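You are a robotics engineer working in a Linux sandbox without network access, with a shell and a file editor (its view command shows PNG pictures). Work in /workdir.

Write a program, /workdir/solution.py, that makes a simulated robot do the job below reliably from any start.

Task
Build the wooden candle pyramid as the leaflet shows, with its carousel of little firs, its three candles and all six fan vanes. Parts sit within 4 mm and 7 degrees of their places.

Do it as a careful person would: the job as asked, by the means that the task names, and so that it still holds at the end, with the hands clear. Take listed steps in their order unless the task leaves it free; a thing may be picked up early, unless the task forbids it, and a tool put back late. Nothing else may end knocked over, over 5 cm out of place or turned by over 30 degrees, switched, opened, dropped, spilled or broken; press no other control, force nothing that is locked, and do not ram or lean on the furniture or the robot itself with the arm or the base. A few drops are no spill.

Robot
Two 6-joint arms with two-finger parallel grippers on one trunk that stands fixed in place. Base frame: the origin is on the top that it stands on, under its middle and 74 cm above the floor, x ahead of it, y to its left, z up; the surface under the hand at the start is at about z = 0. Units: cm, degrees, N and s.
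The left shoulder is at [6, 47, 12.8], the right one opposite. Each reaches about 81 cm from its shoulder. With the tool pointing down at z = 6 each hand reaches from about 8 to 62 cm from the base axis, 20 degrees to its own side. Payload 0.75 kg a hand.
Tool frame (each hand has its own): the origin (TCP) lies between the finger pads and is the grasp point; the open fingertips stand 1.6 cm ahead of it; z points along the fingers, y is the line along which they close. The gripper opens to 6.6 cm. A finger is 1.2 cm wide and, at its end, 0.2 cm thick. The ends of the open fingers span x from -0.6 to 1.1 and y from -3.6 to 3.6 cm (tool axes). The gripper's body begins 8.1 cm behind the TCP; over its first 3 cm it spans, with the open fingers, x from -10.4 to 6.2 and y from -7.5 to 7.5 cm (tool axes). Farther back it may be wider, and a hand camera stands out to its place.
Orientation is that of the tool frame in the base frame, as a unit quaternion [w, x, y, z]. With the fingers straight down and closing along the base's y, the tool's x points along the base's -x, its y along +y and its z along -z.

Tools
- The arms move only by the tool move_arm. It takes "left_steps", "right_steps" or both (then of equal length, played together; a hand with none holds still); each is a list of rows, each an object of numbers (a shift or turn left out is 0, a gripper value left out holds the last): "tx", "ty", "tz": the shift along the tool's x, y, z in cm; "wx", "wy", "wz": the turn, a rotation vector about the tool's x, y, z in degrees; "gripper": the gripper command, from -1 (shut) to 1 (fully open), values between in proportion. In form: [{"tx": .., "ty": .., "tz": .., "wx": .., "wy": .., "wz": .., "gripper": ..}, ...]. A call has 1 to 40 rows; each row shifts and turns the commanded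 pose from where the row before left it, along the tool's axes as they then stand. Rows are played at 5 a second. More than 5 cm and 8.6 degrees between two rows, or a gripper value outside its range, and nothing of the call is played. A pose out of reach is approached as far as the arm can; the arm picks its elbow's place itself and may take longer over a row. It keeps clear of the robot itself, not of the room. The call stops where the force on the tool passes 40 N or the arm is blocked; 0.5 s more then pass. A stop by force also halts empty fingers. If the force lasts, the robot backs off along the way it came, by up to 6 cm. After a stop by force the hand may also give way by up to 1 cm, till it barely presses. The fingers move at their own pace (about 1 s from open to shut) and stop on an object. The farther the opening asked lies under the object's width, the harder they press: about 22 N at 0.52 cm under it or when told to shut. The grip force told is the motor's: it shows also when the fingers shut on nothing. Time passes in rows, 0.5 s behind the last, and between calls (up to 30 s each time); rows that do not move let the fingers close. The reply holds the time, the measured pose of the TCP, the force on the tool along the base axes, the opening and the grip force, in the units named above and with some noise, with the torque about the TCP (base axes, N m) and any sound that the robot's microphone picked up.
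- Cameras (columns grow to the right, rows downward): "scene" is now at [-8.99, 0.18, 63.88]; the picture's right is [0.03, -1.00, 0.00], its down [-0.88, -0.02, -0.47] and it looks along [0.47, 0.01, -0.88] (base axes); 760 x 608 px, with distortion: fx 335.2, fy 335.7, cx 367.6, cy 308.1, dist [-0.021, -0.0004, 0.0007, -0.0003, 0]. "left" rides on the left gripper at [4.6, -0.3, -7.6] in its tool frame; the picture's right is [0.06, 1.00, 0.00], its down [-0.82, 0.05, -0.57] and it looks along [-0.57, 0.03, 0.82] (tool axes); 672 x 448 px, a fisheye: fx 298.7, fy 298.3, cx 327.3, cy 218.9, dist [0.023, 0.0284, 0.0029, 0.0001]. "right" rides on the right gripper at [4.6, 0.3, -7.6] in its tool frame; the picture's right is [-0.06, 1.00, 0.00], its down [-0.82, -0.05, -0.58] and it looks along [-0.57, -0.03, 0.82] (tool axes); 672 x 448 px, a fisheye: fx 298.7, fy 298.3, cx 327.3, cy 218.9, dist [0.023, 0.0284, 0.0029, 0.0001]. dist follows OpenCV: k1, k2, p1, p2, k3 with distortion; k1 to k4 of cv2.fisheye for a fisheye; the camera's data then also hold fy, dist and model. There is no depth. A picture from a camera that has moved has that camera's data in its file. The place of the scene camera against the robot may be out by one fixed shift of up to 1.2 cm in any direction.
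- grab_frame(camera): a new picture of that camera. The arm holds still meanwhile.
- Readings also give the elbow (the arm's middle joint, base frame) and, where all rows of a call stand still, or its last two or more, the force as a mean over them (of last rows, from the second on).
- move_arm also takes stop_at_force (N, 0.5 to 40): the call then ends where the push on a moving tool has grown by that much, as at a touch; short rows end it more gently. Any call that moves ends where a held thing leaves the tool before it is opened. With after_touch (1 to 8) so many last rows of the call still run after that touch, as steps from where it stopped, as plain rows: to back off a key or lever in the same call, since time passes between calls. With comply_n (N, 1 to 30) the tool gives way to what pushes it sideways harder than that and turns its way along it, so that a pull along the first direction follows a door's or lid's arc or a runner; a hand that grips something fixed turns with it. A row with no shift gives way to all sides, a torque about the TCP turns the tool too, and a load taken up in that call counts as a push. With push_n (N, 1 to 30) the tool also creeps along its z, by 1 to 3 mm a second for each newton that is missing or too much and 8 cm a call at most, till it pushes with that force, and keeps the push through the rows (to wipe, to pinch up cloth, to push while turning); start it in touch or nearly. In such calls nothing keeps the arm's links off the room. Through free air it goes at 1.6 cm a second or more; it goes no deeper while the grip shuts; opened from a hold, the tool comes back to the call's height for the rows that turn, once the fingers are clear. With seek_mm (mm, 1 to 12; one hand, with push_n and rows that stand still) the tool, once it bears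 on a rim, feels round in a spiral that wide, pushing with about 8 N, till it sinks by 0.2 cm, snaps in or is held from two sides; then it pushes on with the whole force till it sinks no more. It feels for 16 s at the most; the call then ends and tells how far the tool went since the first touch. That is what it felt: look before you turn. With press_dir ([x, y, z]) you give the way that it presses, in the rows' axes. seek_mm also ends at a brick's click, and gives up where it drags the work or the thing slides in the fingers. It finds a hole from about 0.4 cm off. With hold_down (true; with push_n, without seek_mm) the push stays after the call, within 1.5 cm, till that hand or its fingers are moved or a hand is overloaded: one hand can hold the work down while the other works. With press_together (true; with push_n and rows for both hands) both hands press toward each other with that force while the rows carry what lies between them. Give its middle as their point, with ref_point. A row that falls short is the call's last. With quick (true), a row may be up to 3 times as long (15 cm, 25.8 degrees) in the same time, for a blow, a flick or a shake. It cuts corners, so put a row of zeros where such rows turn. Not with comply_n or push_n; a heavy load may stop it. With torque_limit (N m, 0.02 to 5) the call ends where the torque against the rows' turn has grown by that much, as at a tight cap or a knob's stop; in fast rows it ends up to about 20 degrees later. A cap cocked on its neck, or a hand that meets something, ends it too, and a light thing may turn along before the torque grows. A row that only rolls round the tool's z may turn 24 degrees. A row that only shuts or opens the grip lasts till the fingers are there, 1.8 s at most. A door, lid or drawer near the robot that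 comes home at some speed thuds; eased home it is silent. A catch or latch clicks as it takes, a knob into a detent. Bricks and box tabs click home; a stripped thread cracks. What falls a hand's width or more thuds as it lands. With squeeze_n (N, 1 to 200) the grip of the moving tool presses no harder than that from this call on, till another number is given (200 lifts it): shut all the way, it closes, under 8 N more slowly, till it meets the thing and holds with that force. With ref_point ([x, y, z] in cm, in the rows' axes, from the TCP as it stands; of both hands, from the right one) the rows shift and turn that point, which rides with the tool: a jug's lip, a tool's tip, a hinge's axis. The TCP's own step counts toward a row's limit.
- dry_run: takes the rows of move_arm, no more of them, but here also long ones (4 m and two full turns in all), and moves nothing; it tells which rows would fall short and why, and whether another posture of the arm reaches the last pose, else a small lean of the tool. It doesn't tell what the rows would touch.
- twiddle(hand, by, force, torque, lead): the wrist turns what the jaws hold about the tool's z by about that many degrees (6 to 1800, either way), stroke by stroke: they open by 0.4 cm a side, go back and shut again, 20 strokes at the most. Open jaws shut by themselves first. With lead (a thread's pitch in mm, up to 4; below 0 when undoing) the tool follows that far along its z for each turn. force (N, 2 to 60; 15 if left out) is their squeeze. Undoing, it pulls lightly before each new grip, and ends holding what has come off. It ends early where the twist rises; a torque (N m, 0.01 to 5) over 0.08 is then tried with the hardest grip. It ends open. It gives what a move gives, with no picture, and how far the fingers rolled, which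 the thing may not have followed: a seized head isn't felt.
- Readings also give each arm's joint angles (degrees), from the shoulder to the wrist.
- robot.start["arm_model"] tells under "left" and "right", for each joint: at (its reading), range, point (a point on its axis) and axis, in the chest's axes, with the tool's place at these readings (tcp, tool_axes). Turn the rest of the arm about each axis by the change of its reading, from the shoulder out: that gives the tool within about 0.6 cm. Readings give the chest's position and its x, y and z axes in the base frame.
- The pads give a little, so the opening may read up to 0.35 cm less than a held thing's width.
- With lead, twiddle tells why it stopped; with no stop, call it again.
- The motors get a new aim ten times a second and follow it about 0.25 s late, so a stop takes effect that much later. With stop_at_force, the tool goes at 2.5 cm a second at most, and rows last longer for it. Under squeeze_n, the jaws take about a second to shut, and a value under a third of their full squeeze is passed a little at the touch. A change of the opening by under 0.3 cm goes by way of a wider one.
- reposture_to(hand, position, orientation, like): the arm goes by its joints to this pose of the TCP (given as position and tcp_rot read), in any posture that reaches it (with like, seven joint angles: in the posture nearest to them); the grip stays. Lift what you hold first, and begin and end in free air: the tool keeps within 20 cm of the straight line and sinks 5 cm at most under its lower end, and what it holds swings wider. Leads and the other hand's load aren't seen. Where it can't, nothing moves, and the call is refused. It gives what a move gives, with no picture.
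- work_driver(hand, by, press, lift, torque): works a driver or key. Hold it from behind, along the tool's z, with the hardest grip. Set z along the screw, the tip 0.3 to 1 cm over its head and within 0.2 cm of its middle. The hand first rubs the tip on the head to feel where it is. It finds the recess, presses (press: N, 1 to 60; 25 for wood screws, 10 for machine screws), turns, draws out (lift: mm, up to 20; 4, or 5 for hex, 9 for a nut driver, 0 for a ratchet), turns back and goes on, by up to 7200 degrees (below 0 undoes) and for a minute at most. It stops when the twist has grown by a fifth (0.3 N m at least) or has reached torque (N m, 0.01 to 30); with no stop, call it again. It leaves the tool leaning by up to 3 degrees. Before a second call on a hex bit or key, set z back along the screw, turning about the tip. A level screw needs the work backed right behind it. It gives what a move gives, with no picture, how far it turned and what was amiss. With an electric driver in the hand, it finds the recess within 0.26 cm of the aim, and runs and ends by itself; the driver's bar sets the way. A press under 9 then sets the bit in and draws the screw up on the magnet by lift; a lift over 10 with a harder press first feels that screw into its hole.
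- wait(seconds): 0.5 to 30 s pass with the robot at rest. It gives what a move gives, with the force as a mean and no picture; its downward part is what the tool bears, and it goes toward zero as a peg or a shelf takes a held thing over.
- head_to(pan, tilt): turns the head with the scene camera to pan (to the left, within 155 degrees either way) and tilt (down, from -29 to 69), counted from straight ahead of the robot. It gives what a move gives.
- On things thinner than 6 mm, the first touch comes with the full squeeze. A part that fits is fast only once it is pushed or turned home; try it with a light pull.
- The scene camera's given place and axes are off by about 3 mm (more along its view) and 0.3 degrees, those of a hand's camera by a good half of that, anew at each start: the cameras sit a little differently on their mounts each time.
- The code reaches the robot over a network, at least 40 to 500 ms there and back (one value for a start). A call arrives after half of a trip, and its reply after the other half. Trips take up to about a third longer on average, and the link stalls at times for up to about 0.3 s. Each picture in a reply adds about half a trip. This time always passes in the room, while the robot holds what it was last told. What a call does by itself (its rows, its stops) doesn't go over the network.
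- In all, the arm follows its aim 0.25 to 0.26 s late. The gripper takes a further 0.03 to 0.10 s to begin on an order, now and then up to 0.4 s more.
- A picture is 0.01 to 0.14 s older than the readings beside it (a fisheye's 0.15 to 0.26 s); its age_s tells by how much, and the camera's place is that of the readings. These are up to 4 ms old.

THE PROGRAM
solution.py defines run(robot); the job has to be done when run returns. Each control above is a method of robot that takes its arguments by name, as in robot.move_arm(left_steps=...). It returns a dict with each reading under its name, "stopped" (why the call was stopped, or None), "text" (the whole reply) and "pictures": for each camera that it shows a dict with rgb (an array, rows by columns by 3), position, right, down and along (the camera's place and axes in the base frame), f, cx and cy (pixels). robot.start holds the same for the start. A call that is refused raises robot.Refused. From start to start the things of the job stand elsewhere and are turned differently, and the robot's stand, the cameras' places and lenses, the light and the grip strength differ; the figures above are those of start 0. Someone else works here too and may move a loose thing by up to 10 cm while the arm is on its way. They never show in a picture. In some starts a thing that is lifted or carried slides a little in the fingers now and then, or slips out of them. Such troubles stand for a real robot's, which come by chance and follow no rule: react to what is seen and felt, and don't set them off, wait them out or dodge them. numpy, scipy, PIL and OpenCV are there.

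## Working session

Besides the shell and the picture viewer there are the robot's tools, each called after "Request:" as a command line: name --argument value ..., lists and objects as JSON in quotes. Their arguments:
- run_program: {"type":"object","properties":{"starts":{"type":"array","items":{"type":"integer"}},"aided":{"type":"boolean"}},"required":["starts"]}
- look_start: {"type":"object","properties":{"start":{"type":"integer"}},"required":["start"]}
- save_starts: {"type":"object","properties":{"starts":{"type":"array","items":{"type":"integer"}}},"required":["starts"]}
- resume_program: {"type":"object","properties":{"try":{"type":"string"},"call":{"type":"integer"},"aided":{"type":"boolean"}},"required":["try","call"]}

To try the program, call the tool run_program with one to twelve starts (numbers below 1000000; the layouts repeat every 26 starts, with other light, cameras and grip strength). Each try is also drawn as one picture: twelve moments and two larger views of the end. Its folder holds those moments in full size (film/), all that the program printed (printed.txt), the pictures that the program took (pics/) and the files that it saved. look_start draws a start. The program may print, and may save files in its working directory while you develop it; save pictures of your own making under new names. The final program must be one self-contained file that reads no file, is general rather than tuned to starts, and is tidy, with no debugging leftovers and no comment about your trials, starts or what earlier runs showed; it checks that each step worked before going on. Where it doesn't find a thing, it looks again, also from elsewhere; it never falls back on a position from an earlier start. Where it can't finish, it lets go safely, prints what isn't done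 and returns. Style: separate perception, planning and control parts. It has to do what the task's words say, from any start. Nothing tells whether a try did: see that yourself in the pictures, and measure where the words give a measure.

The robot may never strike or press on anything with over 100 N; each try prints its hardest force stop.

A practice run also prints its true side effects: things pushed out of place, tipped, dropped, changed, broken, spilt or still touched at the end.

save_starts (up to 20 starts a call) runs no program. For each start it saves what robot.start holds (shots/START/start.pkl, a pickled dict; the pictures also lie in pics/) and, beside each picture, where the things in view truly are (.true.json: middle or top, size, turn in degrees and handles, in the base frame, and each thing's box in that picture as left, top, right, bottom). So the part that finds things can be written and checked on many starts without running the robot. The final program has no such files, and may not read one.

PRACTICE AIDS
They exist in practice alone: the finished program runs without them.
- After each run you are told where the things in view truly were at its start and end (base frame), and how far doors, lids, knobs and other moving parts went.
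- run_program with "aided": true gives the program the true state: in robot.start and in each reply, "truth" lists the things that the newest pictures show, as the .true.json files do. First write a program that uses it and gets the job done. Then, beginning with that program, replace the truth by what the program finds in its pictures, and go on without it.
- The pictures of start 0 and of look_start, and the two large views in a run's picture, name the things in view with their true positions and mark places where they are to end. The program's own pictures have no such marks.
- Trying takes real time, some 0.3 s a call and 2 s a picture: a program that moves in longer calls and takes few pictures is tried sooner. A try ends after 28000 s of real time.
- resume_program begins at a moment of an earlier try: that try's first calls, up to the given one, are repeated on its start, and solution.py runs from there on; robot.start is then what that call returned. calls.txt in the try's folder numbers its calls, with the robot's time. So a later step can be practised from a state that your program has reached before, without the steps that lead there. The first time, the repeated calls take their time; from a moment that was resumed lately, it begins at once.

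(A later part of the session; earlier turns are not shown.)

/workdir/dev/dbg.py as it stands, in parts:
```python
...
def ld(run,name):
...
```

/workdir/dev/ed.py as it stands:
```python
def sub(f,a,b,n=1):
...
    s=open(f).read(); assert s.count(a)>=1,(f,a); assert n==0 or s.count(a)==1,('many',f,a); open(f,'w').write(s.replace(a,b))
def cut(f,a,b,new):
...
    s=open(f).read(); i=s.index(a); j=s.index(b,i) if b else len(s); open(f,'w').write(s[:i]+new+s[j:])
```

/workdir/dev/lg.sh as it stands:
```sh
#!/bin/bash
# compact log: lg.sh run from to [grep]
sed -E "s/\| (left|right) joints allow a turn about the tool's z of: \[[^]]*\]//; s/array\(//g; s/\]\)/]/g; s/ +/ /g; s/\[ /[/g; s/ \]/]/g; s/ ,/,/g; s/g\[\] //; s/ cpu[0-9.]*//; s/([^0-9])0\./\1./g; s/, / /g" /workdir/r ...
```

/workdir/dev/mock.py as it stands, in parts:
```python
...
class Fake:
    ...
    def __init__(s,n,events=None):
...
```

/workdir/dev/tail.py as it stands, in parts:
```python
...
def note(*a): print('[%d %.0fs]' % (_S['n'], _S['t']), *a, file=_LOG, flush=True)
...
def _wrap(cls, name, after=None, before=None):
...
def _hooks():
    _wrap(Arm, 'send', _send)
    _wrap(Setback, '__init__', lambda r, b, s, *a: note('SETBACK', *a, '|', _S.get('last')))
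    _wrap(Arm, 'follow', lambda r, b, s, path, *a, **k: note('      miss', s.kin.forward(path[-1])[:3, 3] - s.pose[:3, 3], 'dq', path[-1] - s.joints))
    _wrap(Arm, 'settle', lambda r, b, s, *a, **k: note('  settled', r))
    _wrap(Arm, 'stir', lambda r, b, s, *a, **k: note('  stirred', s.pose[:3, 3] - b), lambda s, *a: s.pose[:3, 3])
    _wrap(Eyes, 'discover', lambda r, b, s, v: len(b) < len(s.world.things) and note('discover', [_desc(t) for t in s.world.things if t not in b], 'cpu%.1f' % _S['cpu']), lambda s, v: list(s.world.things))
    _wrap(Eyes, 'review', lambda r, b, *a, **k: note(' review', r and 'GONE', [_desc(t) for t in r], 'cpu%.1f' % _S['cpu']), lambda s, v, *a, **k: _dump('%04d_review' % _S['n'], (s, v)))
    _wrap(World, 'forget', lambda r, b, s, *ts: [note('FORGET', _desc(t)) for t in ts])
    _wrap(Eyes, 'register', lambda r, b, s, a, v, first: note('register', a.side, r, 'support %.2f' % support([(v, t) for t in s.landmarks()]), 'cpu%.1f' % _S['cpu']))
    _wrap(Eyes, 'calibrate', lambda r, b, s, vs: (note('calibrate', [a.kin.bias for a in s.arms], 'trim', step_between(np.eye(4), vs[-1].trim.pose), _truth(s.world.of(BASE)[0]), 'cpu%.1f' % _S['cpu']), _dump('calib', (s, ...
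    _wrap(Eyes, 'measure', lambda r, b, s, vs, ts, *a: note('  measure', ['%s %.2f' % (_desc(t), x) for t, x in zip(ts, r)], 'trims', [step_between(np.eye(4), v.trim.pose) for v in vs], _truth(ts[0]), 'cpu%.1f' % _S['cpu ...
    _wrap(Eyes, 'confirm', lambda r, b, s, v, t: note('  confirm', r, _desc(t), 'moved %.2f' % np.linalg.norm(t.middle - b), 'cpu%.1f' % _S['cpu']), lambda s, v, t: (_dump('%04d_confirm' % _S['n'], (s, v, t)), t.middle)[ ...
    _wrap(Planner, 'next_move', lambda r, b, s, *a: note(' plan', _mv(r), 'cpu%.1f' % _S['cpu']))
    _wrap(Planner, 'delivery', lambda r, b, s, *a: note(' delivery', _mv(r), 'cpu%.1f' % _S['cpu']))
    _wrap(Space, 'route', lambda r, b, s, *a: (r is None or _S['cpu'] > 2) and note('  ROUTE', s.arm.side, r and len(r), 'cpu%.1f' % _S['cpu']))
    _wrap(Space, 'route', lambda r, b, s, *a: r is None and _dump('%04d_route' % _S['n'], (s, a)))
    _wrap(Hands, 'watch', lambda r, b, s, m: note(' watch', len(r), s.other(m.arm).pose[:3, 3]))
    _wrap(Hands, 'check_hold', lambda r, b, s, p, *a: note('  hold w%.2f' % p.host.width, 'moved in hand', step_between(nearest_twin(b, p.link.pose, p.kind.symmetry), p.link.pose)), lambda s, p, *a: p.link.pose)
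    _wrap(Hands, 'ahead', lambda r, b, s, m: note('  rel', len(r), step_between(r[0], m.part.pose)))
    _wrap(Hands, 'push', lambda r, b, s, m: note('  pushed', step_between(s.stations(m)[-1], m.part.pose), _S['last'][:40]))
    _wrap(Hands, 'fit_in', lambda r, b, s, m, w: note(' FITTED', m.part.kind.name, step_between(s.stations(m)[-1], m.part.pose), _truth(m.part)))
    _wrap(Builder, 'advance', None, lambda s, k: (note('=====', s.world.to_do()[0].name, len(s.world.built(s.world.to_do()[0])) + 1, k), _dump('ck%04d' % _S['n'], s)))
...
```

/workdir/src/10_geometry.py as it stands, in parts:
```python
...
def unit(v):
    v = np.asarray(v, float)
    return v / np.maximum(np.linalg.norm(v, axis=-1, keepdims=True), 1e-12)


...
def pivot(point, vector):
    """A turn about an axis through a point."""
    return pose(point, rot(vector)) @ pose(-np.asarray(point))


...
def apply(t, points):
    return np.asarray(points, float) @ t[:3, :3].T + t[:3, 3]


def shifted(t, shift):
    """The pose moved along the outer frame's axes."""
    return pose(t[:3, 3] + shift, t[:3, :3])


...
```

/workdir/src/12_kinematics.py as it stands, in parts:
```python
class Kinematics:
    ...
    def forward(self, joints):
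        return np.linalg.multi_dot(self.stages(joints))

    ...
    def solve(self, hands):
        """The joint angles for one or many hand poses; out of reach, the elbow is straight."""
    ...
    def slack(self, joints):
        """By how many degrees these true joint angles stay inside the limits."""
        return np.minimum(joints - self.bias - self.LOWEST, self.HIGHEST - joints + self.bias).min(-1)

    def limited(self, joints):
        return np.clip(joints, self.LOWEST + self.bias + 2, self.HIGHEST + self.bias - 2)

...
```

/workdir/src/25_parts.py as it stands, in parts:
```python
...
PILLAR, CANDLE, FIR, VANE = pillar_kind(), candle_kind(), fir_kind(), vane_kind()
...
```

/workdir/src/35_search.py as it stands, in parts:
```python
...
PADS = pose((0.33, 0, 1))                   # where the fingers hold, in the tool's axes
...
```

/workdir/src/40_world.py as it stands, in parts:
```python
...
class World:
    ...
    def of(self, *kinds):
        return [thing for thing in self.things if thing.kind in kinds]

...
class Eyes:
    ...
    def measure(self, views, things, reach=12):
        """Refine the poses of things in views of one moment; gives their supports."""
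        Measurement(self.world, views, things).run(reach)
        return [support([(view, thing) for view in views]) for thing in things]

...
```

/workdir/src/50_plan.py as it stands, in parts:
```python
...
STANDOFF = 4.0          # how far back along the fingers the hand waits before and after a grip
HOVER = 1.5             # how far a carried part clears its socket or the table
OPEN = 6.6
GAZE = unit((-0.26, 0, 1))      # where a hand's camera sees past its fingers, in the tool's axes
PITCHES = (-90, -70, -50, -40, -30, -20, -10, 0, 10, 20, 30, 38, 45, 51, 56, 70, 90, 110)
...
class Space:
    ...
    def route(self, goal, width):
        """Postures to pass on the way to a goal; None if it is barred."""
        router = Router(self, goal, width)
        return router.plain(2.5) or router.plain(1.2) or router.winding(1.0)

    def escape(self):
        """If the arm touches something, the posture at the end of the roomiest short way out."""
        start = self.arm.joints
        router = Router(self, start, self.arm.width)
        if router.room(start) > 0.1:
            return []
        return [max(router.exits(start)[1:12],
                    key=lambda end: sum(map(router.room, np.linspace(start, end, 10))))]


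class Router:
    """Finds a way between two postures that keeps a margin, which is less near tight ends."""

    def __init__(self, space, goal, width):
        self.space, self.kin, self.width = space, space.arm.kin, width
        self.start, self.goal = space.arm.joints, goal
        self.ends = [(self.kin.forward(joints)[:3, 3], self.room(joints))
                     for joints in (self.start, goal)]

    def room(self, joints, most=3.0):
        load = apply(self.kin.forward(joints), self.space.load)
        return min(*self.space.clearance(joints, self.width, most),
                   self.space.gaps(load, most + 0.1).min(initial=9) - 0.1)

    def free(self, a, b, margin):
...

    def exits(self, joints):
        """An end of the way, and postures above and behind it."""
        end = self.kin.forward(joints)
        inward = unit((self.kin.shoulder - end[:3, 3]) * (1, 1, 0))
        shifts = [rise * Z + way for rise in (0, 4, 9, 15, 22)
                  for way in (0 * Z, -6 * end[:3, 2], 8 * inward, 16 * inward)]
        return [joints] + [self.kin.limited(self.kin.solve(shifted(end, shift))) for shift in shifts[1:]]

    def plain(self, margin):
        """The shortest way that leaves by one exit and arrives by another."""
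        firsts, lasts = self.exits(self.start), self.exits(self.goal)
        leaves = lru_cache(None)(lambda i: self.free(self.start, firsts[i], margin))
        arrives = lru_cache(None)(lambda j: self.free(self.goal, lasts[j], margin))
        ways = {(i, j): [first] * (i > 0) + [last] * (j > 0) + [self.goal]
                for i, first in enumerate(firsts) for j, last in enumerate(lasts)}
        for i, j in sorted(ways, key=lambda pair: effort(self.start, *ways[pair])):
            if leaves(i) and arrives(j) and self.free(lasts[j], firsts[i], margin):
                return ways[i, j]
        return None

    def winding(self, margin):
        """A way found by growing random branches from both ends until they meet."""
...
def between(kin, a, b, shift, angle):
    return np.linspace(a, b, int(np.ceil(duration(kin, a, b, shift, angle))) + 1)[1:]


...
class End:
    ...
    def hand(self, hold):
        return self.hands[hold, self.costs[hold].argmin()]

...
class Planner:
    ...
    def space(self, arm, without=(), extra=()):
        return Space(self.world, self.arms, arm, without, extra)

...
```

```bash
cd /workdir/dev; cat > t64.py <<'P'
from dbg import *
import pickle
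np.set_printoptions(precision=1,suppress=True,linewidth=200)
E,vs,ts,a=ld('019_start302','0413_measure'); part=ts[0]; E.measure(vs,ts); arm=part.host
m=[m for m in pickle.load(open('/workdir/runs/019_start302/moves.pkl','rb')) if m['n']==414][0]
nb=min([t for t in E.world.of(VANE) if t is not part],key=lambda t:np.linalg.norm(t.middle-part.middle)); tree=cKDTree(nb.cloud)
for i,q in enumerate(m['aims'][:9]):
    h=arm.kin.forward(q+arm.kin.bias)
    print(i,h[:3,3],[round(tree.query(apply(h@pivot(PADS[:3,3],s*Y)@part.link.pose,VANE.cloud))[0].min(),1) for s in (0,13)])
P
python3 t64.py; cd ../runs; for r in 011 013 014 019; do for d in ${r}_start*; do awk -v d=$d '/=====/{k=$4} /hold w/{s=$0; sub(/.*\[/,"",s); sub(/\]/,"",s); split(s,a," "); if (a[5]>6||a[5]<-6||a[1]^2+a[3]^2>0.4) printf "%s %s %s x%.1f z%.1f sw%.0f; ", substr(d,10), substr($1,2), k, a[1], a[3], a[5]}' $d/log.txt; done; echo; done
```

```text
0 [25.4 30.4  8. ] [np.float64(0.8), np.float64(1.3)]
1 [26.2 29.3  9.5] [np.float64(1.9), np.float64(0.1)]
2 [26.9 28.1 10.9] [np.float64(3.5), np.float64(1.6)]
3 [27.5 27.1 12.4] [np.float64(5.4), np.float64(3.5)]
4 [28.  26.  13.9] [np.float64(7.4), np.float64(5.7)]
5 [28.4 25.  15.5] [np.float64(9.3), np.float64(7.6)]
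6 [28.7 24.  17. ] [np.float64(11.4), np.float64(9.7)]
7 [28.9 23.1 18.6] [np.float64(13.5), np.float64(11.9)]
8 [29.1 22.2 20.1] [np.float64(15.4), np.float64(14.1)]
13 411 vane x1.0 z0.3 sw-17; 13 416 vane x-1.2 z0.3 sw20; 13 470 vane x0.7 z0.0 sw-3; 15 495 vane x-1.1 z0.5 sw28; 2 61 spindle x-0.8 z-0.0 sw5; 2 86 disc x-0.0 z-0.9 sw-1; 5 437 vane x-0.8 z0.3 sw25; 6 83 fir x-0.1 z-0.8 sw-2; 
20 78 spindle x-0.7 z0.1 sw6; 24 551 vane x-0.4 z-0.0 sw13; 25 53 spindle x-0.8 z0.2 sw5; 
260 38 spindle x-0.2 z0.7 sw2; 262 234 yoke x-0.2 z0.0 sw6; 267 37 spindle x0.3 z-0.1 sw-7; 271 433 vane x-0.1 z-0.0 sw8; 272 463 vane x-0.3 z0.3 sw11; 278 446 vane x-0.3 z-0.1 sw8; 278 497 vane x-0.6 z-0.1 sw20; 
292 84 fir x0.0 z0.7 sw-0; 294 513 vane x0.5 z-0.5 sw-8; 295 418 vane x0.2 z-0.6 sw-4; 296 456 vane x0.4 z-0.6 sw-4; 296 460 vane x-0.2 z0.8 sw4; 296 486 vane x-0.1 z0.8 sw7; 298 489 vane x-0.1 z0.0 sw7; 299 431 vane x0.9 z-0.2 sw-5; 299 436 vane x-0.6 z0.4 sw-0; 300 437 vane x0.7 z-0.4 sw-4; 300 443 vane x-0.4 z0.6 sw2; 302 345 hub x-0.0 z-1.0 sw2; 302 413 vane x-0.6 z0.2 sw10; 302 417 vane x-0.0 z-0.2 sw13; 
```

```bash
cd /workdir/dev; cat ed.py | head -20; cat > e.py <<'P'
from ed import *
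sub('50_plan','''HOVER = 1.5             # how far a carried part clears its socket or the table
''','''HOVER = 1.5             # how far a carried part clears its socket or the table
LIFT = 5.0              # how much further it rises before it is carried aside
''')
sub('50_plan','''        router = Router(self, goal, width)
        return router.plain(2.5) or''','''        router = Router(self, self.arm.joints, goal, width, self.load)
        return router.lofty(2.5) or router.plain(2.5) or''')
sub('50_plan','Router(self, start, self.arm.width)','Router(self, start, start, self.arm.width, self.load)')
sub('50_plan','''    def __init__(self, space, goal, width):
        self.space, self.kin, self.width = space, space.arm.kin, width
        self.start, self.goal = space.arm.joints, goal
        self.ends = [(self.kin.forward(joints)[:3, 3], self.room(joints))
                     for joints in (self.start, goal)]
''','''    def __init__(self, space, start, goal, width, load):
        self.space, self.kin, self.width, self.load = space, space.arm.kin, width, load
        self.start, self.goal = start, goal
        self.ends = [(self.kin.forward(joints)[:3, 3], self.room(joints)) for joints in (start, goal)]
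''')
sub('50_plan','apply(self.kin.forward(joints), self.space.load)','apply(self.kin.forward(joints), self.load)')
sub('50_plan','''    def exits(self, joints):
''','''    def moved(self, joints, shift):
        return self.kin.limited(self.kin.solve(shifted(self.kin.forward(joints), shift)))

    def exits(self, joints):
''')
sub('50_plan','''[self.kin.limited(self.kin.solve(shifted(end, shift))) for shift in shifts[1:]]
''','''[self.moved(joints, shift) for shift in shifts[1:]]

    def lofty(self, margin):
        """For a load, a way that rises and sinks straight, with room for it to swivel in between."""
        first, last = self.moved(self.start, LIFT * Z), self.moved(self.goal, LIFT * Z)
        if len(self.load) and self.free(self.start, first, 1) and self.free(self.goal, last, 1):
            for swivels in ((-25, 0, 25), (-12, 0, 12), (0,)):
                swept = np.vstack([apply(pivot(PADS[:3, 3], angle * Y), self.load) for angle in swivels])
                upper = Router(self.space, first, last, self.width, swept)
                if min(gap for _, gap in upper.ends) > 0.5 and (way := upper.plain(margin)):
                    return [first, *way, self.goal]
        return None
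''')
P
python3 e.py; grep -n "Router(" ../src/*; cat mock.py | head -90; cat load.py
```

```text
def sub(f,a,b,n=1):
    f='/workdir/src/'+f.replace('.py','')+'.py' if '/' not in f else f
    s=open(f).read(); assert s.count(a)>=1,(f,a); assert n==0 or s.count(a)==1,('many',f,a); open(f,'w').write(s.replace(a,b))
def cut(f,a,b,new):
    f='/workdir/src/'+f.replace('.py','')+'.py' if '/' not in f else f
    s=open(f).read(); i=s.index(a); j=s.index(b,i) if b else len(s); open(f,'w').write(s[:i]+new+s[j:])
../src/50_plan.py:90:        router = Router(self, self.arm.joints, goal, width, self.load)
../src/50_plan.py:96:        router = Router(self, start, start, self.arm.width, self.load)
../src/50_plan.py:142:                upper = Router(self.space, first, last, self.width, swept)
# flat-shaded stand-in for the robot, to test the program's logic offline
import os,sys
from load import *
import load
KINDS={k.name:k for k in (*LEAFLET,*RACKS,BASE,MAT,SURROUNDINGS)}
COL=np.zeros((256,3)); COL[:]=(205,198,180)
for p,c in {HOLE:(25,20,15),WALNUT:(85,58,38),BRASS:(150,118,50),BEECH:(200,160,105),GREEN:(32,52,28),NAVY:(36,36,58),RED:(130,32,28),WHITE:(232,222,198),BLACK:(30,29,27),FELT:(78,82,94),CLUTTER:(120,120,110)}.items(): COL[p]=c
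class Fake:
    Refused=type('Refused',(Exception,),{})
    def __init__(s,n,events=None):
        s.start=pickle.load(open(f'/workdir/shots/{n}/start.pkl','rb')); s.rd={k:v for k,v in s.start.items() if k not in('pictures','arm_model')}
        s.arms={k:Arm(s,k,s.rd) for k in('left','right')}; w=s.w=World(); s.rng=np.random.default_rng(n); s.pics=0; s.events=events
        for nm,p,h,k in pickle.load(open(f'/workdir/dev/layouts/layout{n}.pkl','rb')): w.things.append(Thing(KINDS[nm],p))
        t=json.load(open(glob.glob(f'/workdir/shots/{n}/pics/*scene*.true.json')[0])); t=t['things'] if isinstance(t,dict) else t
        if not w.of(HUB): w.things.append(Thing(HUB,pose([*t[4]['centre'][:2],0])))
        for k in (FIR,VANE,CANDLE,PILLAR,YOKE,DISC):
            while w.missing(k)>0:
                x=Thing(k,np.eye(4)); x.put(Planner([],w).free_spots(x)[-1]@k.rests[0],ON_TABLE); w.things.append(x)
        s.head=camera_pose(s.start['pictures']['scene'])
    def reply(s,dt): s.rd['t']+=dt; return dict(s.rd,stopped=None,text='')
    def head_to(s,pan,tilt):
        s.head=pose(s.head[:3,3],rot(pan*Z)@rot(tilt*Y)@np.array([[0,0,1],[-1,0,0],[0,-1,0.]])); return s.reply(1)
    def move_arm(s,**k):
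        side='left' if 'left_steps' in k else 'right'; a=s.arms[side]; rows=k[side+'_steps']; assert 0<len(rows)<=40
        for r in rows:
            st=np.array([r.get(n,0) for n in('tx','ty','tz','wx','wy','wz')]); assert np.linalg.norm(st[:3])<=5 and np.linalg.norm(st[3:])<=8.6
            p=nudged(a.read,st); s.rd[side+'_position']=p[:3,3]; s.rd[side+'_tcp_rot']=np.roll(Rotation.from_matrix(p[:3,:3]).as_quat(),1)
            if 'gripper' in r:
                wd=(r['gripper']+1)*3.3
                if wd==0:
                    for t in s.w.of(*LEAFLET):
                        d,g=min(((np.linalg.norm(apply(p,g.pad)-apply(t.pose,g.frame[:3,3]))+(t.kind is VANE)*(1-abs((t.pose@g.frame)[:3,1]@p[:3,1])),g) for g in t.kind.grips),key=lambda x:x[0])
                        if d<.8:
                            wd=g.width-.1; q=t.pose
                            if t.kind is VANE:
                                y=(q@g.frame)[:3,1]; q=pivot(apply(q,g.frame[:3,3]),rotvec(swing(y,p[:3,1]*np.sign(y@p[:3,1]))))@q
                            t.put(q,ON_TABLE,a)
                else:
                    for t in s.w.on(a): s.drop(t)
                s.rd[side+'_gripper_width']=wd
        if s.events: s.events(s,a,rows)
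        return s.reply(.2*len(rows)+.7)
    def drop(s,t):
        q=t.pose
        for h,so in s.w.vacancies(t.kind):
            home=nearest_twin(h.pose@so.pose,q,ROUND if so.turns else t.kind.symmetry)
            if near(home,q,1.2,10): return t.put(home,ON_TABLE,h,so)
        rest=min(t.kind.rests,key=lambda r:angle_between(r[2,:3],q[2,:3]) if t.kind is VANE else abs(r[2,2]-q[2,2]))
        if t.kind is VANE and angle_between(rest[2,:3],q[2,:3])>22 and q[2,2]<0: rest=t.kind.rests[0]
        ax=0 if t.kind is VANE or rest[2,2]>.99 else 2
        n=turn((heading(q[:3,ax])-heading(rest[:3,ax]))*Z)@rest; t.put(shifted(n,(t.middle-apply(n,t.shape.middle))*(1,1,0)),ON_TABLE)
    def grab_frame(s,camera): s.pics+=1; return s.reply(.2)
def oracle(r,n):
    def twin(t): return min(r.w.of(t.kind),key=lambda x:np.linalg.norm(x.middle-t.middle))
    def look(s,arm=None): s.robot.grab_frame(camera='x'); v=type('V',(),{})(); v.trim=Link(np.eye(4)); return v
    def discover(s,v):
        w=s.world
        if not w.of(BASE):
            for nm,p,h,k in pickle.load(open(f'/workdir/dev/layouts/layout{n}.pkl','rb')):
                host=w.of(KINDS[h])[0] if h else None
                w.things.append(Thing(KINDS[nm],p,ON_TABLE,host,host.kind.sockets[k] if k is not None else None))
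        for t in r.w.things:
            if w.missing(t.kind)>0 and all(np.linalg.norm(x.middle-t.middle)>1 for x in w.of(t.kind)): w.things.append(Thing(t.kind,t.pose))
    def measure(s,vs,ts,*a):
        out=[]
        for t in ts:
            x=twin(t); ok=np.linalg.norm(x.middle-t.middle)<(3 if a else 2); out.append(.7*ok)
            if ok: t.link.pose=inverse(chain_pose(t.chain[:-1]))@nudged(nearest_twin(x.pose,t.pose,t.kind.symmetry),r.rng.normal(size=6)*(.01,.01,.01,.1,.1,.1))
        return out
    Eyes.look=look; Eyes.discover=discover; Eyes.review=lambda s,v,*a,**k:s.discover(v) or []; Eyes.measure=measure; Eyes.confirm=lambda s,v,t:s.measure([v],[t],1)[0]>0
    Eyes.register=lambda *a,**k:True; Eyes.calibrate=lambda *a:0; Eyes.discord=lambda *a:0; load.support=lambda x:1
def one(n,events=None):
    d=f'/workdir/runs/mock_{n}'; os.system('rm -rf '+d); os.makedirs(d); os.chdir(d)
    load.RESUME=''; exec(open('/workdir/dev/tail.py').read(),load.__dict__)
    if os.environ.get('EXTRA'): exec(open('/workdir/'+os.environ['EXTRA']).read(),load.__dict__)
    if not os.environ.get('DUMP'): load._dump=lambda n,o,f=load._dump:'route' in n and f(n,o)
    load.PATIENCE=4; Arm.lag=lambda s,j:np.full(6,1e-3)
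    r=Fake(n,events); oracle(r,n); t0=time.time(); import io,contextlib; o=io.StringIO()
    with contextlib.redirect_stdout(o): load.run(r)
    print(n,'true todo',[k.name for k in r.w.to_do()],'pics',r.pics,'cpu %d'%(time.time()-t0),o.getvalue().replace('\n','; ').replace('Setback: the','')[:400],flush=True)
if __name__=='__main__':
    from multiprocessing import Pool
    Pool(2,maxtasksperchild=1).map(one,list(map(int,sys.argv[1:])) or range(26),1)
import glob, sys, pickle, json, time
sys.path.insert(0,'/workdir/dev')
for _f in sorted(glob.glob('/workdir/src/*.py')):
    exec(compile(open(_f).read(),_f,'exec'),globals())
from util import montage, camRp, quat2R
np.set_printoptions(precision=2,suppress=True,linewidth=170)
def campose(p):
    R,t=camRp(p); return pose(t,R)
def overlay(view,things=None,scale=2,crop=None,gamma=.75,flip=True,pad=25):
    im=(255*(view.rgb/255.)**gamma).astype(np.uint8)
    O=[Outline(view,t) for t in (things or view.things) if len(view.things[t][0].rows)]
    x0=y0=0
    if crop:
        px=np.vstack([o.pixels for o in O]+[np.zeros((0,2))]) if crop is True else Outline(view,crop).pixels
        if len(px):
            x0,y0=np.maximum(px.min(0)-pad,0).astype(int); x1,y1=(px.max(0)+pad).astype(int); im=im[y0:y1,x0:x1]
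    if scale>20: scale=min(scale/im.shape[1],.75*scale/im.shape[0])
    im=cv2.resize(im,None,fx=scale,fy=scale,interpolation=cv2.INTER_CUBIC)
    for o in O:
        for p,c in zip(o.pixels,o.crease):
            u=((p-(x0,y0)+.5)*scale-.5)*16
            cv2.circle(im,(int(u[0]),int(u[1])),int(16*min(1.3,.35*scale)),(0,255,255) if c else (255,0,255),-1,cv2.LINE_AA,4)
    return im[::-1,::-1] if flip and view.fisheye else im
```

```bash
cd /workdir/dev; python3 - <<'P'
from ed import *
sub('/workdir/dev/tail.py',"    _wrap(Hands, 'watch'","    _wrap(Router, 'plain', lambda r, b, s, m: len(s.load) and note('  CARRY x%d' % (len(s.load) // len(s.space.load)), 'lofty' if np.abs(s.start - s.space.arm.joints).max() > 0.01 else 'LOW', m, r and len(r), np.array([g for _, g in s.ends]), 'cpu%.1f' % _S['cpu']))\n    _wrap(Hands, 'watch'")
P
OMP_NUM_THREADS=1 timeout 570 python3 mock.py 3 8 16 5; for n in 3 8 16 5; do grep -E 'CARRY|=====' ../runs/mock_$n/log.txt | awk '/=====/{printf " %s:",substr($4,1,2)} /CARRY/{printf "%s%s/%s(%s)",$4,($5=="LOW"?"LOW":""),$7,substr($NF,4)}'; echo; done
```

```text
3 true todo [] pics 207 cpu 88 The pyramid is built.; calls 472 t 708.6000000000014; 
8 true todo [] pics 207 cpu 91 The pyramid is built.; calls 476 t 732.0000000000023; 
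16 true todo [] pics 207 cpu 109 The pyramid is built.; calls 469 t 698.7000000000021; 
5 true todo [] pics 207 cpu 107 The pyramid is built.; calls 475 t 724.100000000002; 
 sp:x3/1(0.1) di:x3/2(0.4) fi:x3/1(0.1) fi:x3/2(0.2) fi:x3/1(0.1) pi:x3/2(0.3) pi:x3/3(0.8) pi:x3/1(0.0) yo:x3/2(0.2) ca:x3/2(0.1) ca:x3/1(0.1) ca:x3/None(0.8)x3/None(0.8)x1/2(0.3) hu:x3/1(0.1) va:x1LOW/2(0.2) va:x3/2(0.6) va:x3/2(0.6) va:x1LOW/3(4.3) va:x3/2(0.1) va:x3/3(1.9)
 sp:x3/1(0.1) di:x3/2(0.6) fi:x3/2(0.4) fi:x3/2(0.3) fi:x3/1(0.1) pi:x3/3(1.4) pi:x3/2(0.7) pi:x3/2(0.4) yo:x3/2(0.3) ca:x3/2(0.1) ca:x3/2(0.4) ca:x1LOW/None(0.6)x1LOW/None(0.4) hu:x3/2(0.1) va:x1LOW/2(0.2) va:x1LOW/2(0.1) va:x1LOW/1(0.1) va:x1LOW/2(0.1) va:x1LOW/2(0.7) va:x1LOW/2(0.2)
 sp:x3/None(1.1)x3/1(0.1) di:x3/2(0.6) fi:x3/2(0.1) fi:x3/2(0.1) fi:x3/2(0.1) pi:x3/2(0.2) pi:x3/3(0.4) pi:x3/1(0.0) yo:x3/2(0.1) ca:x3/2(0.4) ca:x3/1(0.1) ca:x1LOW/None(0.9)x1LOW/None(0.6) hu:x3/2(0.1) va:x3/1(0.1) va:x1LOW/1(0.1) va:x3/2(1.2) va:x1LOW/2(0.6) va:x1LOW/3(1.6) va:x1LOW/2(0.9)
 sp:x3/1(0.1) di:x3/2(0.6) fi:x3/3(0.5) fi:x3/1(0.1) fi:x3/2(0.1) pi:x3/2(0.2) pi:x3/1(0.0) pi:x3/3(0.5) yo:x3/2(0.1) ca:x3/2(0.3) ca:x3/1(0.1) ca:x3/2(0.3) hu:x3/2(0.1) va:x3/2(0.5) va:x1LOW/3(3.5) va:x3/2(1.0) va:x1LOW/3(1.2) va:x1LOW/3(1.3) va:x1LOW/3(2.7)
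```

```bash
cd /workdir/dev; cat > x_l.py <<'P'
_lo=Router.lofty
def _lofty(s,m):
    r=_lo(s,m)
    if len(s.load) and not r:
        f,l=s.moved(s.start,LIFT*Z),s.moved(s.goal,LIFT*Z)
        note('WHY',s.free(s.start,f,1),s.free(s.goal,l,1),np.array([s.room(q) for q in np.linspace(s.start,f,4)]),np.array([s.room(q) for q in np.linspace(s.goal,l,4)]),s.goal.round(),l.round(),s.kin.forward(l)[:3,3]-s.kin.forward(s.goal)[:3,3])
    return r
Router.lofty=_lofty
P
EXTRA=dev/x_l.py OMP_NUM_THREADS=1 timeout 570 python3 mock.py 8 16; grep -h WHY ../runs/mock_8/log.txt ../runs/mock_16/log.txt | sed -E 's/ +/ /g'
```

```text
8 true todo [] pics 207 cpu 94 The pyramid is built.; calls 476 t 732.0000000000023; 
16 true todo [] pics 207 cpu 106 The pyramid is built.; calls 469 t 698.7000000000021; 
[295 458s] WHY True False [1.41 3. 3. 3. ] [ 1.4 0.45 -0.06 -0.3 ] [-56. 64. 20. 5. 87. -29.] [-56. 69. 14. 5. 101. -28.] [-2.13 3.13 -2.53]
[341 528s] WHY True False [1.46 2.62 3. 3. ] [0.46 0.36 0.31 0.05] [-55. 44. 30. 0. 106. 155.] [-55. 55. 14. 0. 119. 155.] [ 0.12 -0.17 -1.61]
[365 565s] WHY True False [1.27 1.49 1.59 1.77] [ 0.4 0.03 -0.03 -0.09] [-53. 47. 26. -6. 100. 36.] [-53. 55. 14. -7. 116. 34.] [-1.46 1.94 -2.25]
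[387 597s] WHY True False [1.28 2.92 3. 3. ] [0.43 0.66 0.07 0. ] [-59. 50. 21. 21. 107. -83.] [-59. 57. 14. 23. 119. -77.] [-0.84 1.7 -1.97]
[410 631s] WHY True False [1.2 2.52 3. 3. ] [ 0.47 0.01 -0.07 -0.07] [-55. 47. 26. 4. 99. -24.] [-55. 55. 14. 4. 116. -22.] [-1.42 2. -2.34]
[432 660s] WHY True False [1.48 3. 3. 3. ] [ 0.42 0.08 -0.01 -0.05] [-70. 51. 24. 31. 108. 89.] [-70. 59. 14. 35. 119. 99.] [-0.1 1.14 -1.43]
[455 693s] WHY True False [0.84 1.53 2.53 3. ] [ 0.4 0.41 0.21 -0. ] [ -53. 45. 28. 0. 107. -143.] [ -53. 55. 14. 0. 119. -142.] [-0.03 0.05 -1.79]
[293 442s] WHY True False [1.4 3. 3. 3. ] [ 1.4 0.57 -0.02 -0.08] [-59. 60. 25. 6. 87. -38.] [-59. 68. 14. 7. 104. -37.] [-1.66 2.72 -2.22]
[360 531s] WHY True False [1.43 3. 3. 3. ] [ 0.46 0.31 -0.01 -0.04] [-54. 48. 22. 0. 110. -84.] [-54. 55. 14. 0. 119. -84.] [-0.39 0.54 -2.15]
[406 603s] WHY True False [1.54 3. 3. 3. ] [ 0.39 -0.03 0.02 -0.07] [-57. 42. 34. 4. 95. -26.] [-57. 55. 14. 5. 116. -24.] [-0.82 1.25 -1.67]
[428 635s] WHY True False [1.42 3. 3. 3. ] [ 0.47 0.36 0.15 -0.02] [-59. 46. 26. 0. 108. 92.] [-59. 55. 14. 0. 119. 92.] [-0.17 0.28 -1.91]
[450 667s] WHY True False [1.53 3. 3. 3. ] [ 0.43 0.09 0.01 -0.04] [-55. 42. 34. -6. 96. 34.] [-55. 55. 14. -6. 117. 32.] [-0.86 1.22 -1.63]
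```

```bash
cd /workdir/dev; cat > e.py <<'P'
from ed import *
sub('50_plan','''        return router.lofty(2.5) or router.plain(2.5) or router.plain(1.2) or router.winding(1.0)
''','''        return len(self.load) and router.lofty() or router.roomiest()
''')
cut('50_plan','    def moved(self, joints, shift):','    def plain(self, margin):','''    def inward(self, hand):
        return unit((self.kin.shoulder - hand[:3, 3]) * (1, 1, 0))

    def exits(self, joints):
        """An end of the way, and postures above and behind it."""
        end = self.kin.forward(joints)
        shifts = [rise * Z + way for rise in (0, 4, 9, 15, 22)
                  for way in (0 * Z, -6 * end[:3, 2], 8 * self.inward(end), 16 * self.inward(end))]
        return [joints] + [self.kin.limited(self.kin.solve(shifted(end, shift))) for shift in shifts[1:]]

    def raised(self, joints):
        """A posture above an end of the way, as straight and as high as reach and room allow."""
        end = self.kin.forward(joints)
        options = (self.kin.solve(shifted(end, rise * (Z + slant * self.inward(end))))
                   for rise in (LIFT, LIFT / 2, LIFT / 4) for slant in (0, 0.3, 0.6, 1))
        return next((above for above in options
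                     if self.kin.slack(above) > 0 and self.free(joints, above, 1)), joints)

    def lofty(self):
        """A way for a load that first rises and last sinks, with room for it to swivel in between."""
        first, last = self.raised(self.start), self.raised(self.goal)
        routers = [Router(self.space, first, last, self.width,
                          np.vstack([apply(pivot(PADS[:3, 3], angle * Y), self.load) for angle in swivels]))
                   for swivels in ((-25, 0, 25), (-12, 0, 12), (0,))]
        ways = (router.plain(2.5) for router in routers[:-1] if min(gap for _, gap in router.ends) > 0.5)
        way = next(filter(None, ways), None) or routers[-1].roomiest()
        return way and [first, *way, self.goal]

    def roomiest(self):
        return self.plain(2.5) or self.plain(1.2) or self.winding(1.0)

''')
P
python3 e.py; cat > x_l.py <<'P'
_lo=Router.raised
def _raised(s,j):
    r=_lo(s,j); note('RAISE',(s.kin.forward(r)[:3,3]-s.kin.forward(j)[:3,3]).round(1), r[2].round())
    return r
Router.raised=_raised
P
EXTRA=dev/x_l.py OMP_NUM_THREADS=1 timeout 570 python3 mock.py 3 8 16 5; cat > carry.sh <<'P'
for n in "$@"; do grep -E 'CARRY|=====|RAISE' ../runs/$n/log.txt | sed 's/[][]/ /g' | awk '/=====/{printf " %s:",substr($4,1,2)} /RAISE/{if ($6!=5||$4!=0) printf "^%.1f,%.1f ",$6,sqrt($4*$4+$5*$5)} /CARRY/{if (!($4=="x3"&&$7!="None")) printf "%s%s m%s/%s",$4,($5=="LOW"?"LOW":""),$6,$7}'; echo; done
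P
bash carry.sh mock_{3,8,16,5}
```

```text
3 true todo [] pics 207 cpu 77 The pyramid is built.; calls 468 t 691.2000000000016; 
8 true todo [] pics 207 cpu 92 The pyramid is built.; calls 476 t 741.0000000000024; 
16 true todo [] pics 207 cpu 107 The pyramid is built.; calls 473 t 718.5000000000022; 
5 true todo [] pics 207 cpu 103 The pyramid is built.; calls 472 t 716.8000000000019; 
 sp: di: fi: fi: fi: pi: pi: pi: yo: ca: ca: ca: hu: va:^5.0,3.0  va: va:^5.0,1.4  va:^5.0,1.5  va: va:^5.0,3.0 
 sp: di: fi: fi: fi: pi: pi: pi:^5.0,1.5  yo: ca: ca: ca:^5.0,1.5 x3 m2.5/None hu: va:^5.0,1.5  va:^5.0,3.0  va:^5.0,3.0  va:^5.0,3.0  va:^5.0,3.0  va:^5.0,3.0 
 sp:x3 m2.5/None di: fi: fi: fi: pi: pi: pi: yo: ca: ca: ca:^5.0,1.4 x3 m2.5/Nonex3 m2.5/Nonex1 m2.5/Nonex1 m1.2/2 hu: va:^0.0,0.0 x1 m2.5/2 va:^5.0,1.5  va:^5.0,1.5  va:^5.0,1.5  va:^5.0,3.0  va:^5.0,1.5 
 sp: di: fi: fi: fi: pi: pi: pi: yo: ca: ca: ca: hu:^5.0,1.4  va:^5.0,1.5  va:^5.0,1.6  va: va:^5.0,3.0  va:^5.0,2.9  va:^5.0,3.0 
```

```bash
cd /workdir/dev; python3 - <<'P'
from ed import *
sub('50_plan','self.kin.slack(above) > 0','self.kin.slack(above) > 2')
P
./lg.sh 019_start298 448 482 'measure|hold|rel|pushed|stirred|SETBACK|=====|delivery|settled' | sed -E 's/trims \[\[.*\]\] //' | cut -c1-215
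```

```text
[449 852s] stirred [.01 -.05 -.06]
[449 852s] pushed [.12 .14 1.23 -.23 -.86 .13] l n14 F[6.0 -7.7 7.4] w.35 gf32.
[451 852s] measure ['vane@[39.56 4.46 18.46] tilt4.2 yaw-31 .53' 'hub@[38.03 5.33 16.04] tilt3.8 yaw29 .67'] TRUE [32.0 8.4 18.7] tilt1 yaw149.0 z[17.1 20.4] est[43.66 2.03 20.39]
[451 852s] hold w.35 moved in hand [-.06 .01 .03 -.18 -.4 .51]
[451 852s] rel 2 [-.16 .06 .11 .12 -7.99 .61]
[451 852s] SETBACK the vane is far from where it was meant to be | l n14 F[6.0 -7.7 7.4] w.35 gf32.5 
[458 870s] measure ['vane@[36.69 6.05 16.98] tilt5.9 yaw149 .69'] TRUE [31.7 8.4 18.1] tilt6 yaw149.0 z[16.0 20.2] est[32.35 8.56 18.13]
[458 870s] measure ['vane@[36.68 6.05 16.98] tilt5.9 yaw149 .69'] TRUE [31.7 8.4 18.1] tilt6 yaw149.0 z[16.0 20.2] est[32.35 8.56 18.13]
[458 870s] ===== vane 5 1
[458 870s] delivery vane@[23.86 43.11 24.79] tilt8.7 yaw-11 left w.47 cost 1.87 to [39.66 4.24 17.11] q [[-55. 47. 32. 8. 93. -22.]]
[462 880s] measure ['vane@[40.08 4.39 19.18] tilt4.3 yaw-31 .59' 'hub@[38.07 5.27 16.05] tilt3.6 yaw29 .76'] TRUE [31.7 8.4 18.1] tilt6 yaw149.0 z[16.0 20.2] est[44.24 1.75 20.65]
[462 880s] hold w.35 moved in hand [-.08 .01 .01 .3 3.49 -.52]
[462 880s] rel 2 [.55 .42 .61 1.52 3.73 -.03]
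[463 883s] settled [.15 -.09 .19]
[465 883s] measure ['vane@[39.16 4.36 18.88] tilt2.6 yaw-31 .53' 'hub@[38.07 5.35 16.08] tilt3.3 yaw29 .70'] TRUE [31.8 8.5 18.2] tilt5 yaw149.0 z[16.1 20.2] est[43.3 1.86 20.62]
[465 883s] hold w.35 moved in hand [-.02 -.03 .05 -.63 -.16 .75]
[465 883s] rel 2 [-.24 -.14 .36 -1.12 -.22 .57]
[468 893s] settled [.04 .01 -.03]
[468 893s] rel 2 [-.02 -.03 .48 -.08 -.16 -.22]
[469 895s] rel 1 [-.06 -.04 .38 -.18 .04 .07]
[470 896s] pushed [.08 .12 .01 -.38 -.5 .2] l n2 F[4.5 -6.8 3.1] w.35 gf33.1
[470 896s] pushed [.08 .12 .01 -.38 -.5 .2] l n2 F[4.5 -6.8 3.1] w.35 gf33.1
[472 896s] measure ['vane@[39.69 4.46 17.17] tilt3.1 yaw-32 .67' 'hub@[38.23 5.5 16.05] tilt3.3 yaw29 .67'] TRUE [32.0 8.6 18.3] tilt4 yaw149.0 z[16.3 20.2] est[43.76 1.86 18.93]
[472 896s] hold w.35 moved in hand [.03 -.05 -.03 -.82 .38 -.74]
[472 896s] rel 1 [.05 -.07 .02 -.96 -1.2 -.37]
[476 900s] measure ['vane@[39.5 4.23 17.2] tilt1.6 yaw-32 .68'] TRUE [31.8 8.3 18.3] tilt5 yaw149.0 z[16.2 20.3] est[43.71 1.65 18.64]
[476 900s] ===== vane 6 0
[479 911s] measure ['vane@[10.15 28.62 .2] tilt31.4 yaw65 .56'] TRUE [11.2 33.5 .7] tilt32 yaw65.0 z[-2.5 3.9] est[11.54 33.55 .68]
[479 911s] measure ['vane@[10.13 28.6 .2] tilt31.2 yaw65 .57'] TRUE [11.2 33.5 .7] tilt32 yaw65.0 z[-2.5 3.9] est[11.53 33.53 .66]
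```

```bash
cd /workdir/dev; ./lg.sh 019_start298 430 449 'measure|hold|rel|pushed|stirred|SETBACK|=====|delivery|settled' | sed -E 's/trims \[\[.*//' | cut -c1-215;  ./lg.sh 019_start297 485 520 'measure|rel|pushed|stirred|SETBACK|=====|delivery|settled' | sed -E 's/trims \[\[.*//' | cut -c1-215
```

```text
[431 820s] measure ['vane@[43.64 29.1 1.24] tilt4.0 yaw91 .80'] 
[431 820s] measure ['vane@[43.63 29.12 1.23] tilt4.0 yaw91 .80'] 
[437 827s] measure ['vane@[43.54 29.16 4.09] tilt3.6 yaw91 .72'] 
[437 827s] hold w.35 moved in hand [-.1 -.02 .18 -.89 .01 -.39]
[437 827s] delivery vane@[43.54 29.16 4.09] tilt3.6 yaw91 left w.47 cost 1.81 to [39.56 4.3 17.19] q [[-54. 43. 38. 7. 88. -23.]]
[441 839s] measure ['vane@[39.73 4.34 19.84] tilt4.3 yaw-31 .63' 'hub@[38.09 5.25 16.06] tilt3.6 yaw29 .72'] 
[441 839s] hold w.35 moved in hand [.08 -.01 -.1 -.63 -1.07 .9]
[441 839s] rel 2 [.33 .15 1.25 -.06 -.81 .26]
[443 843s] settled [.18 .08 -.12]
[445 843s] measure ['vane@[39.24 4.29 19.13] tilt3.6 yaw-32 .55' 'hub@[38.08 5.25 16.05] tilt3.4 yaw29 .70'] 
[445 843s] hold w.35 moved in hand [.01 -.01 -.02 .26 .09 -.14]
[445 843s] rel 2 [-.09 -.17 .58 .17 -.13 -.4]
[447 847s] settled [.06 -.02 .05]
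[447 847s] rel 2 [-.07 -.02 .4 -.01 .06 -.31]
[449 852s] stirred [.01 -.05 -.06]
[449 852s] pushed [.12 .14 1.23 -.23 -.86 .13] l n14 F[6.0 -7.7 7.4] w.35 gf32.
[486 936s] measure ['vane@[24.01 5.45 19.9] tilt4.1 yaw-151 .60' 'hub@[25.37 6.54 16.] tilt3.7 yaw-31 .66'] 
[486 936s] rel 2 [.21 .33 1.36 -1.14 -.36 .29]
[488 940s] settled [-.04 -.07 -.01]
[490 940s] measure ['vane@[24.03 5.9 19.07] tilt3.0 yaw-151 .54' 'hub@[25.41 6.58 16.03] tilt3.6 yaw-31 .65'] 
[490 940s] rel 2 [-.03 -.05 .53 .1 .55 -.15]
[491 943s] settled [-.01 -.03 .06]
[491 943s] rel 2 [-.03 -.02 .39 -.17 .03 -.25]
[493 948s] stirred [-.31 -.16 -.03]
[493 948s] pushed [.32 .1 1.3 1.33 -.22 -.3] l n14 F[1.4 -5.6 8.3] w.38 gf21.
[495 948s] measure ['vane@[23.8 5.6 18.47] tilt4.4 yaw-151 .54' 'hub@[25.31 6.48 15.93] tilt2.3 yaw-33 .47'] 
[495 948s] rel 2 [-.1 .14 .18 -.01 -6.24 1.34]
[496 953s] settled [.13 .01 .05]
[498 953s] measure ['vane@[23.44 5.65 18.68] tilt2.5 yaw-153 .62' 'hub@[25.42 6.55 16.03] tilt2.5 yaw-32 .63'] 
[498 953s] rel 2 [.52 -.14 .13 .38 4.85 -1.69]
[499 958s] settled [-.1 -.04 .13]
[501 958s] measure ['vane@[24.08 5.82 18.84] tilt3.0 yaw-151 .57' 'hub@[25.4 6.53 16.01] tilt3.4 yaw-32 .65'] 
[501 958s] rel 2 [-.1 .04 .32 .91 .71 1.22]
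[502 961s] settled [-.02 -.02 -.02]
[502 961s] rel 2 [-.02 -.01 .47 -.03 .11 .13]
[504 966s] stirred [-.19 -.05 -.04]
[504 966s] pushed [.28 .11 1.26 1.3 -.21 -.4] l n14 F[1.6 -5.8 7.0] w.38 gf21.
[506 966s] measure ['vane@[23.78 5.56 18.47] tilt3.9 yaw-153 .56' 'hub@[25.33 6.43 16.] tilt3.5 yaw-31 .67'] 
[506 966s] rel 2 [-.13 -.01 .15 1.93 -7.11 -1.25]
[507 972s] settled [.14 .09 .01]
[509 972s] measure ['vane@[23.5 5.37 18.74] tilt3.5 yaw-152 .64' 'hub@[25.38 6.51 16.05] tilt2.2 yaw-32 .62'] 
[509 972s] rel 2 [.54 .13 .18 -1.26 5.51 .21]
[510 975s] settled [-.09 -.03 .01]
[512 975s] measure ['vane@[24.04 5.8 18.99] tilt2.2 yaw-151 .58' 'hub@[25.41 6.52 16.01] tilt2.5 yaw-32 .66'] 
[512 975s] rel 2 [-.08 .03 .49 .43 .43 .81]
[513 980s] settled [-. .02 .04]
[513 980s] rel 2 [.01 .02 .41 .04 .05 -.22]
[514 981s] rel 1 [-.08 . .44 .15 .03 -.15]
[515 982s] pushed [.04 .21 -.08 .94 -.16 -.05] l n2 F[.1 -1.7 6.8] w.38 gf21.7
[515 982s] pushed [.04 .21 -.08 .94 -.16 -.05] l n2 F[.1 -1.7 6.8] w.38 gf21.7
[517 982s] measure ['vane@[23.98 5.59 17.09] tilt.9 yaw-152 .68' 'hub@[25.6 6.41 16.02] tilt.9 yaw-32 .63'] 
[517 982s] rel 1 [.05 -.04 .03 .3 -1.68 -.1]
```

```bash
cd /workdir/dev; cat > t65.py <<'P'
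import glob,re,sys,numpy as np,collections
np.set_printoptions(precision=2,suppress=True,linewidth=200)
R=collections.defaultdict(list)
for f in sorted(sum((glob.glob('/workdir/runs/%s_*/log.txt'%r) for r in sys.argv[1:]),[])):
    kind=None; last=None; pend=None; prev=''
    for l in open(f):
        if '=====' in l: kind=l.split()[3]; last=pend=None
        m=re.search(r'rel (\d) \[(.*)\]',l)
        if m:
            v=np.array(m.group(2).split(),float); k=int(m.group(1))
            if pend is not None and 'hold w' in prev:
                R[kind].append((f.split('/')[3][9:],l.split()[0],pend,st,k,v)); pend=None
            if k==2 and pend is None: last=v; st=False
        if 'stirred' in l: st=True
        if 'pushed' in l and last is not None: pend=last; last=None
        prev=l
for kind,rs in R.items():
    ok=[r for r in rs if r[4]==1]
    print(kind,len(rs),'stirred',sum(r[3] for r in rs),'failed',len(rs)-len(ok),'in: mean',np.mean([r[5] for r in ok],0),'sd',np.std([r[5] for r in ok],0)[:3])
for r in R['vane']:
    if r[3]: print(r[0],r[1],r[2][:2],r[4],r[5][[0,1,2,4]])
P
python3 t65.py 013 014 019
```

```text
spindle 35 stirred 3 failed 3 in: mean [ 0.02  0.02  0.04 -0.57  0.67  0.  ] sd [0.12 0.07 0.06]
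disc 37 stirred 9 failed 6 in: mean [-0.02  0.02  0.09  0.6   0.04  0.  ] sd [0.05 0.07 0.33]
fir 98 stirred 7 failed 9 in: mean [ 0.01  0.    0.03 -0.54 -0.06  0.  ] sd [0.05 0.05 0.05]
pillar 90 stirred 7 failed 3 in: mean [ 0.01 -0.    0.03  0.39  0.19  0.  ] sd [0.05 0.06 0.03]
yoke 29 stirred 1 failed 0 in: mean [ 0.06  0.04  0.05  0.09 -0.08  0.4 ] sd [0.08 0.11 0.01]
candle 87 stirred 3 failed 0 in: mean [ 0.   -0.02 -0.03  0.04 -0.11  0.  ] sd [0.04 0.04 0.06]
hub 31 stirred 4 failed 2 in: mean [ 0.02  0.02  0.03 -0.06 -0.44  0.  ] sd [0.1  0.12 0.02]
vane 189 stirred 22 failed 16 in: mean [ 0.03 -0.06  0.03 -0.82 -1.76  0.14] sd [0.03 0.04 0.04]
16 [395 [0.04 0.03] 1 [ 0.03 -0.06 -0.03 -1.97]
17 [481 [-0.02  0.09] 1 [ 0.08 -0.12  0.07 -2.98]
20 [504 [-0.04  0.01] 1 [-0.01 -0.1  -0.04 -0.05]
21 [491 [-0.05  0.02] 2 [-0.15 -0.01  0.13 -7.18]
21 [527 [ 0.06 -0.03] 2 [-0.07  0.16  0.04 -4.08]
21 [535 [0.01 0.06] 2 [ 0.02  0.19  0.1  -4.54]
21 [545 [0.06 0.01] 2 [ 0.21  0.04  0.02 -4.1 ]
262 [420 [0.13 0.02] 1 [ 0.04 -0.04 -0.01 -1.72]
269 [385 [ 0.09 -0.11] 2 [ 0.03 -0.21  0.11 -5.59]
272 [524 [-0.02  0.  ] 2 [-0.1  -0.05  0.08 -1.5 ]
294 [408 [-0.07 -0.02] 1 [ 0.03 -0.06  0.05 -2.23]
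295 [368 [-0.04  0.03] 2 [-0.03  0.22  0.1  -4.51]
295 [451 [-0.06  0.  ] 2 [-0.13 -0.01  0.13 -6.8 ]
296 [390 [-0.01 -0.03] 2 [-0.19 -0.01  0.14 -5.65]
296 [496 [ 0.05 -0.  ] 2 [-0.09 -0.22  0.1  -4.37]
297 [495 [-0.03 -0.02] 2 [-0.1   0.14  0.18 -6.24]
297 [506 [-0.02 -0.01] 2 [-0.13 -0.01  0.15 -7.11]
298 [451 [-0.07 -0.02] 2 [-0.16  0.06  0.11 -7.99]
300 [476 [-0.02  0.11] 2 [-0.04  0.24  0.1  -4.85]
302 [402 [-0.06  0.03] 1 [ 0.04 -0.04  0.01 -1.74]
302 [508 [-0.02 -0.06] 2 [-0.19 -0.09  0.08  2.24]
303 [441 [-0.06 -0.14] 2 [-0.08 -0.18  0.13 -3.63]
```

```bash
cd /workdir/runs; for d in 0*_start*; do [ -f $d/log.txt ] && awk -v d=$d '/=====/{k=$4 $5} /hold w/{h=$2} /SETBACK.*(left the tool|left the fingers)/{s=$0; sub(/.*SETBACK/,"",s); n=$0; sub(/.*\| [lr] n/,"",n); print d, $1,$2, "lasthold",h, k, substr(s,1,22), "of", substr(n,1,3)}' $d/log.txt; done
```

```text
014_start267 [132 299s] lasthold 274s] fir3  stopped in row 3 (lef of 3  
014_start271 [371 721s] lasthold 718s] hub1  stopped in row 7 (rig of 19 
016_start270 [70 165s] lasthold 146s] pillar2  stopped in row 18 (ri of 20 
017_start267 [514 1144s] lasthold 1137s] vane1  stopped in row 29 (le of 40 
017_start281 [338 672s] lasthold 670s] yoke1  stopped in row 8 (rig of 31 
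019_start293 [67 165s] lasthold 161s] disc1  stopped in row 8 (rig of 40 
```

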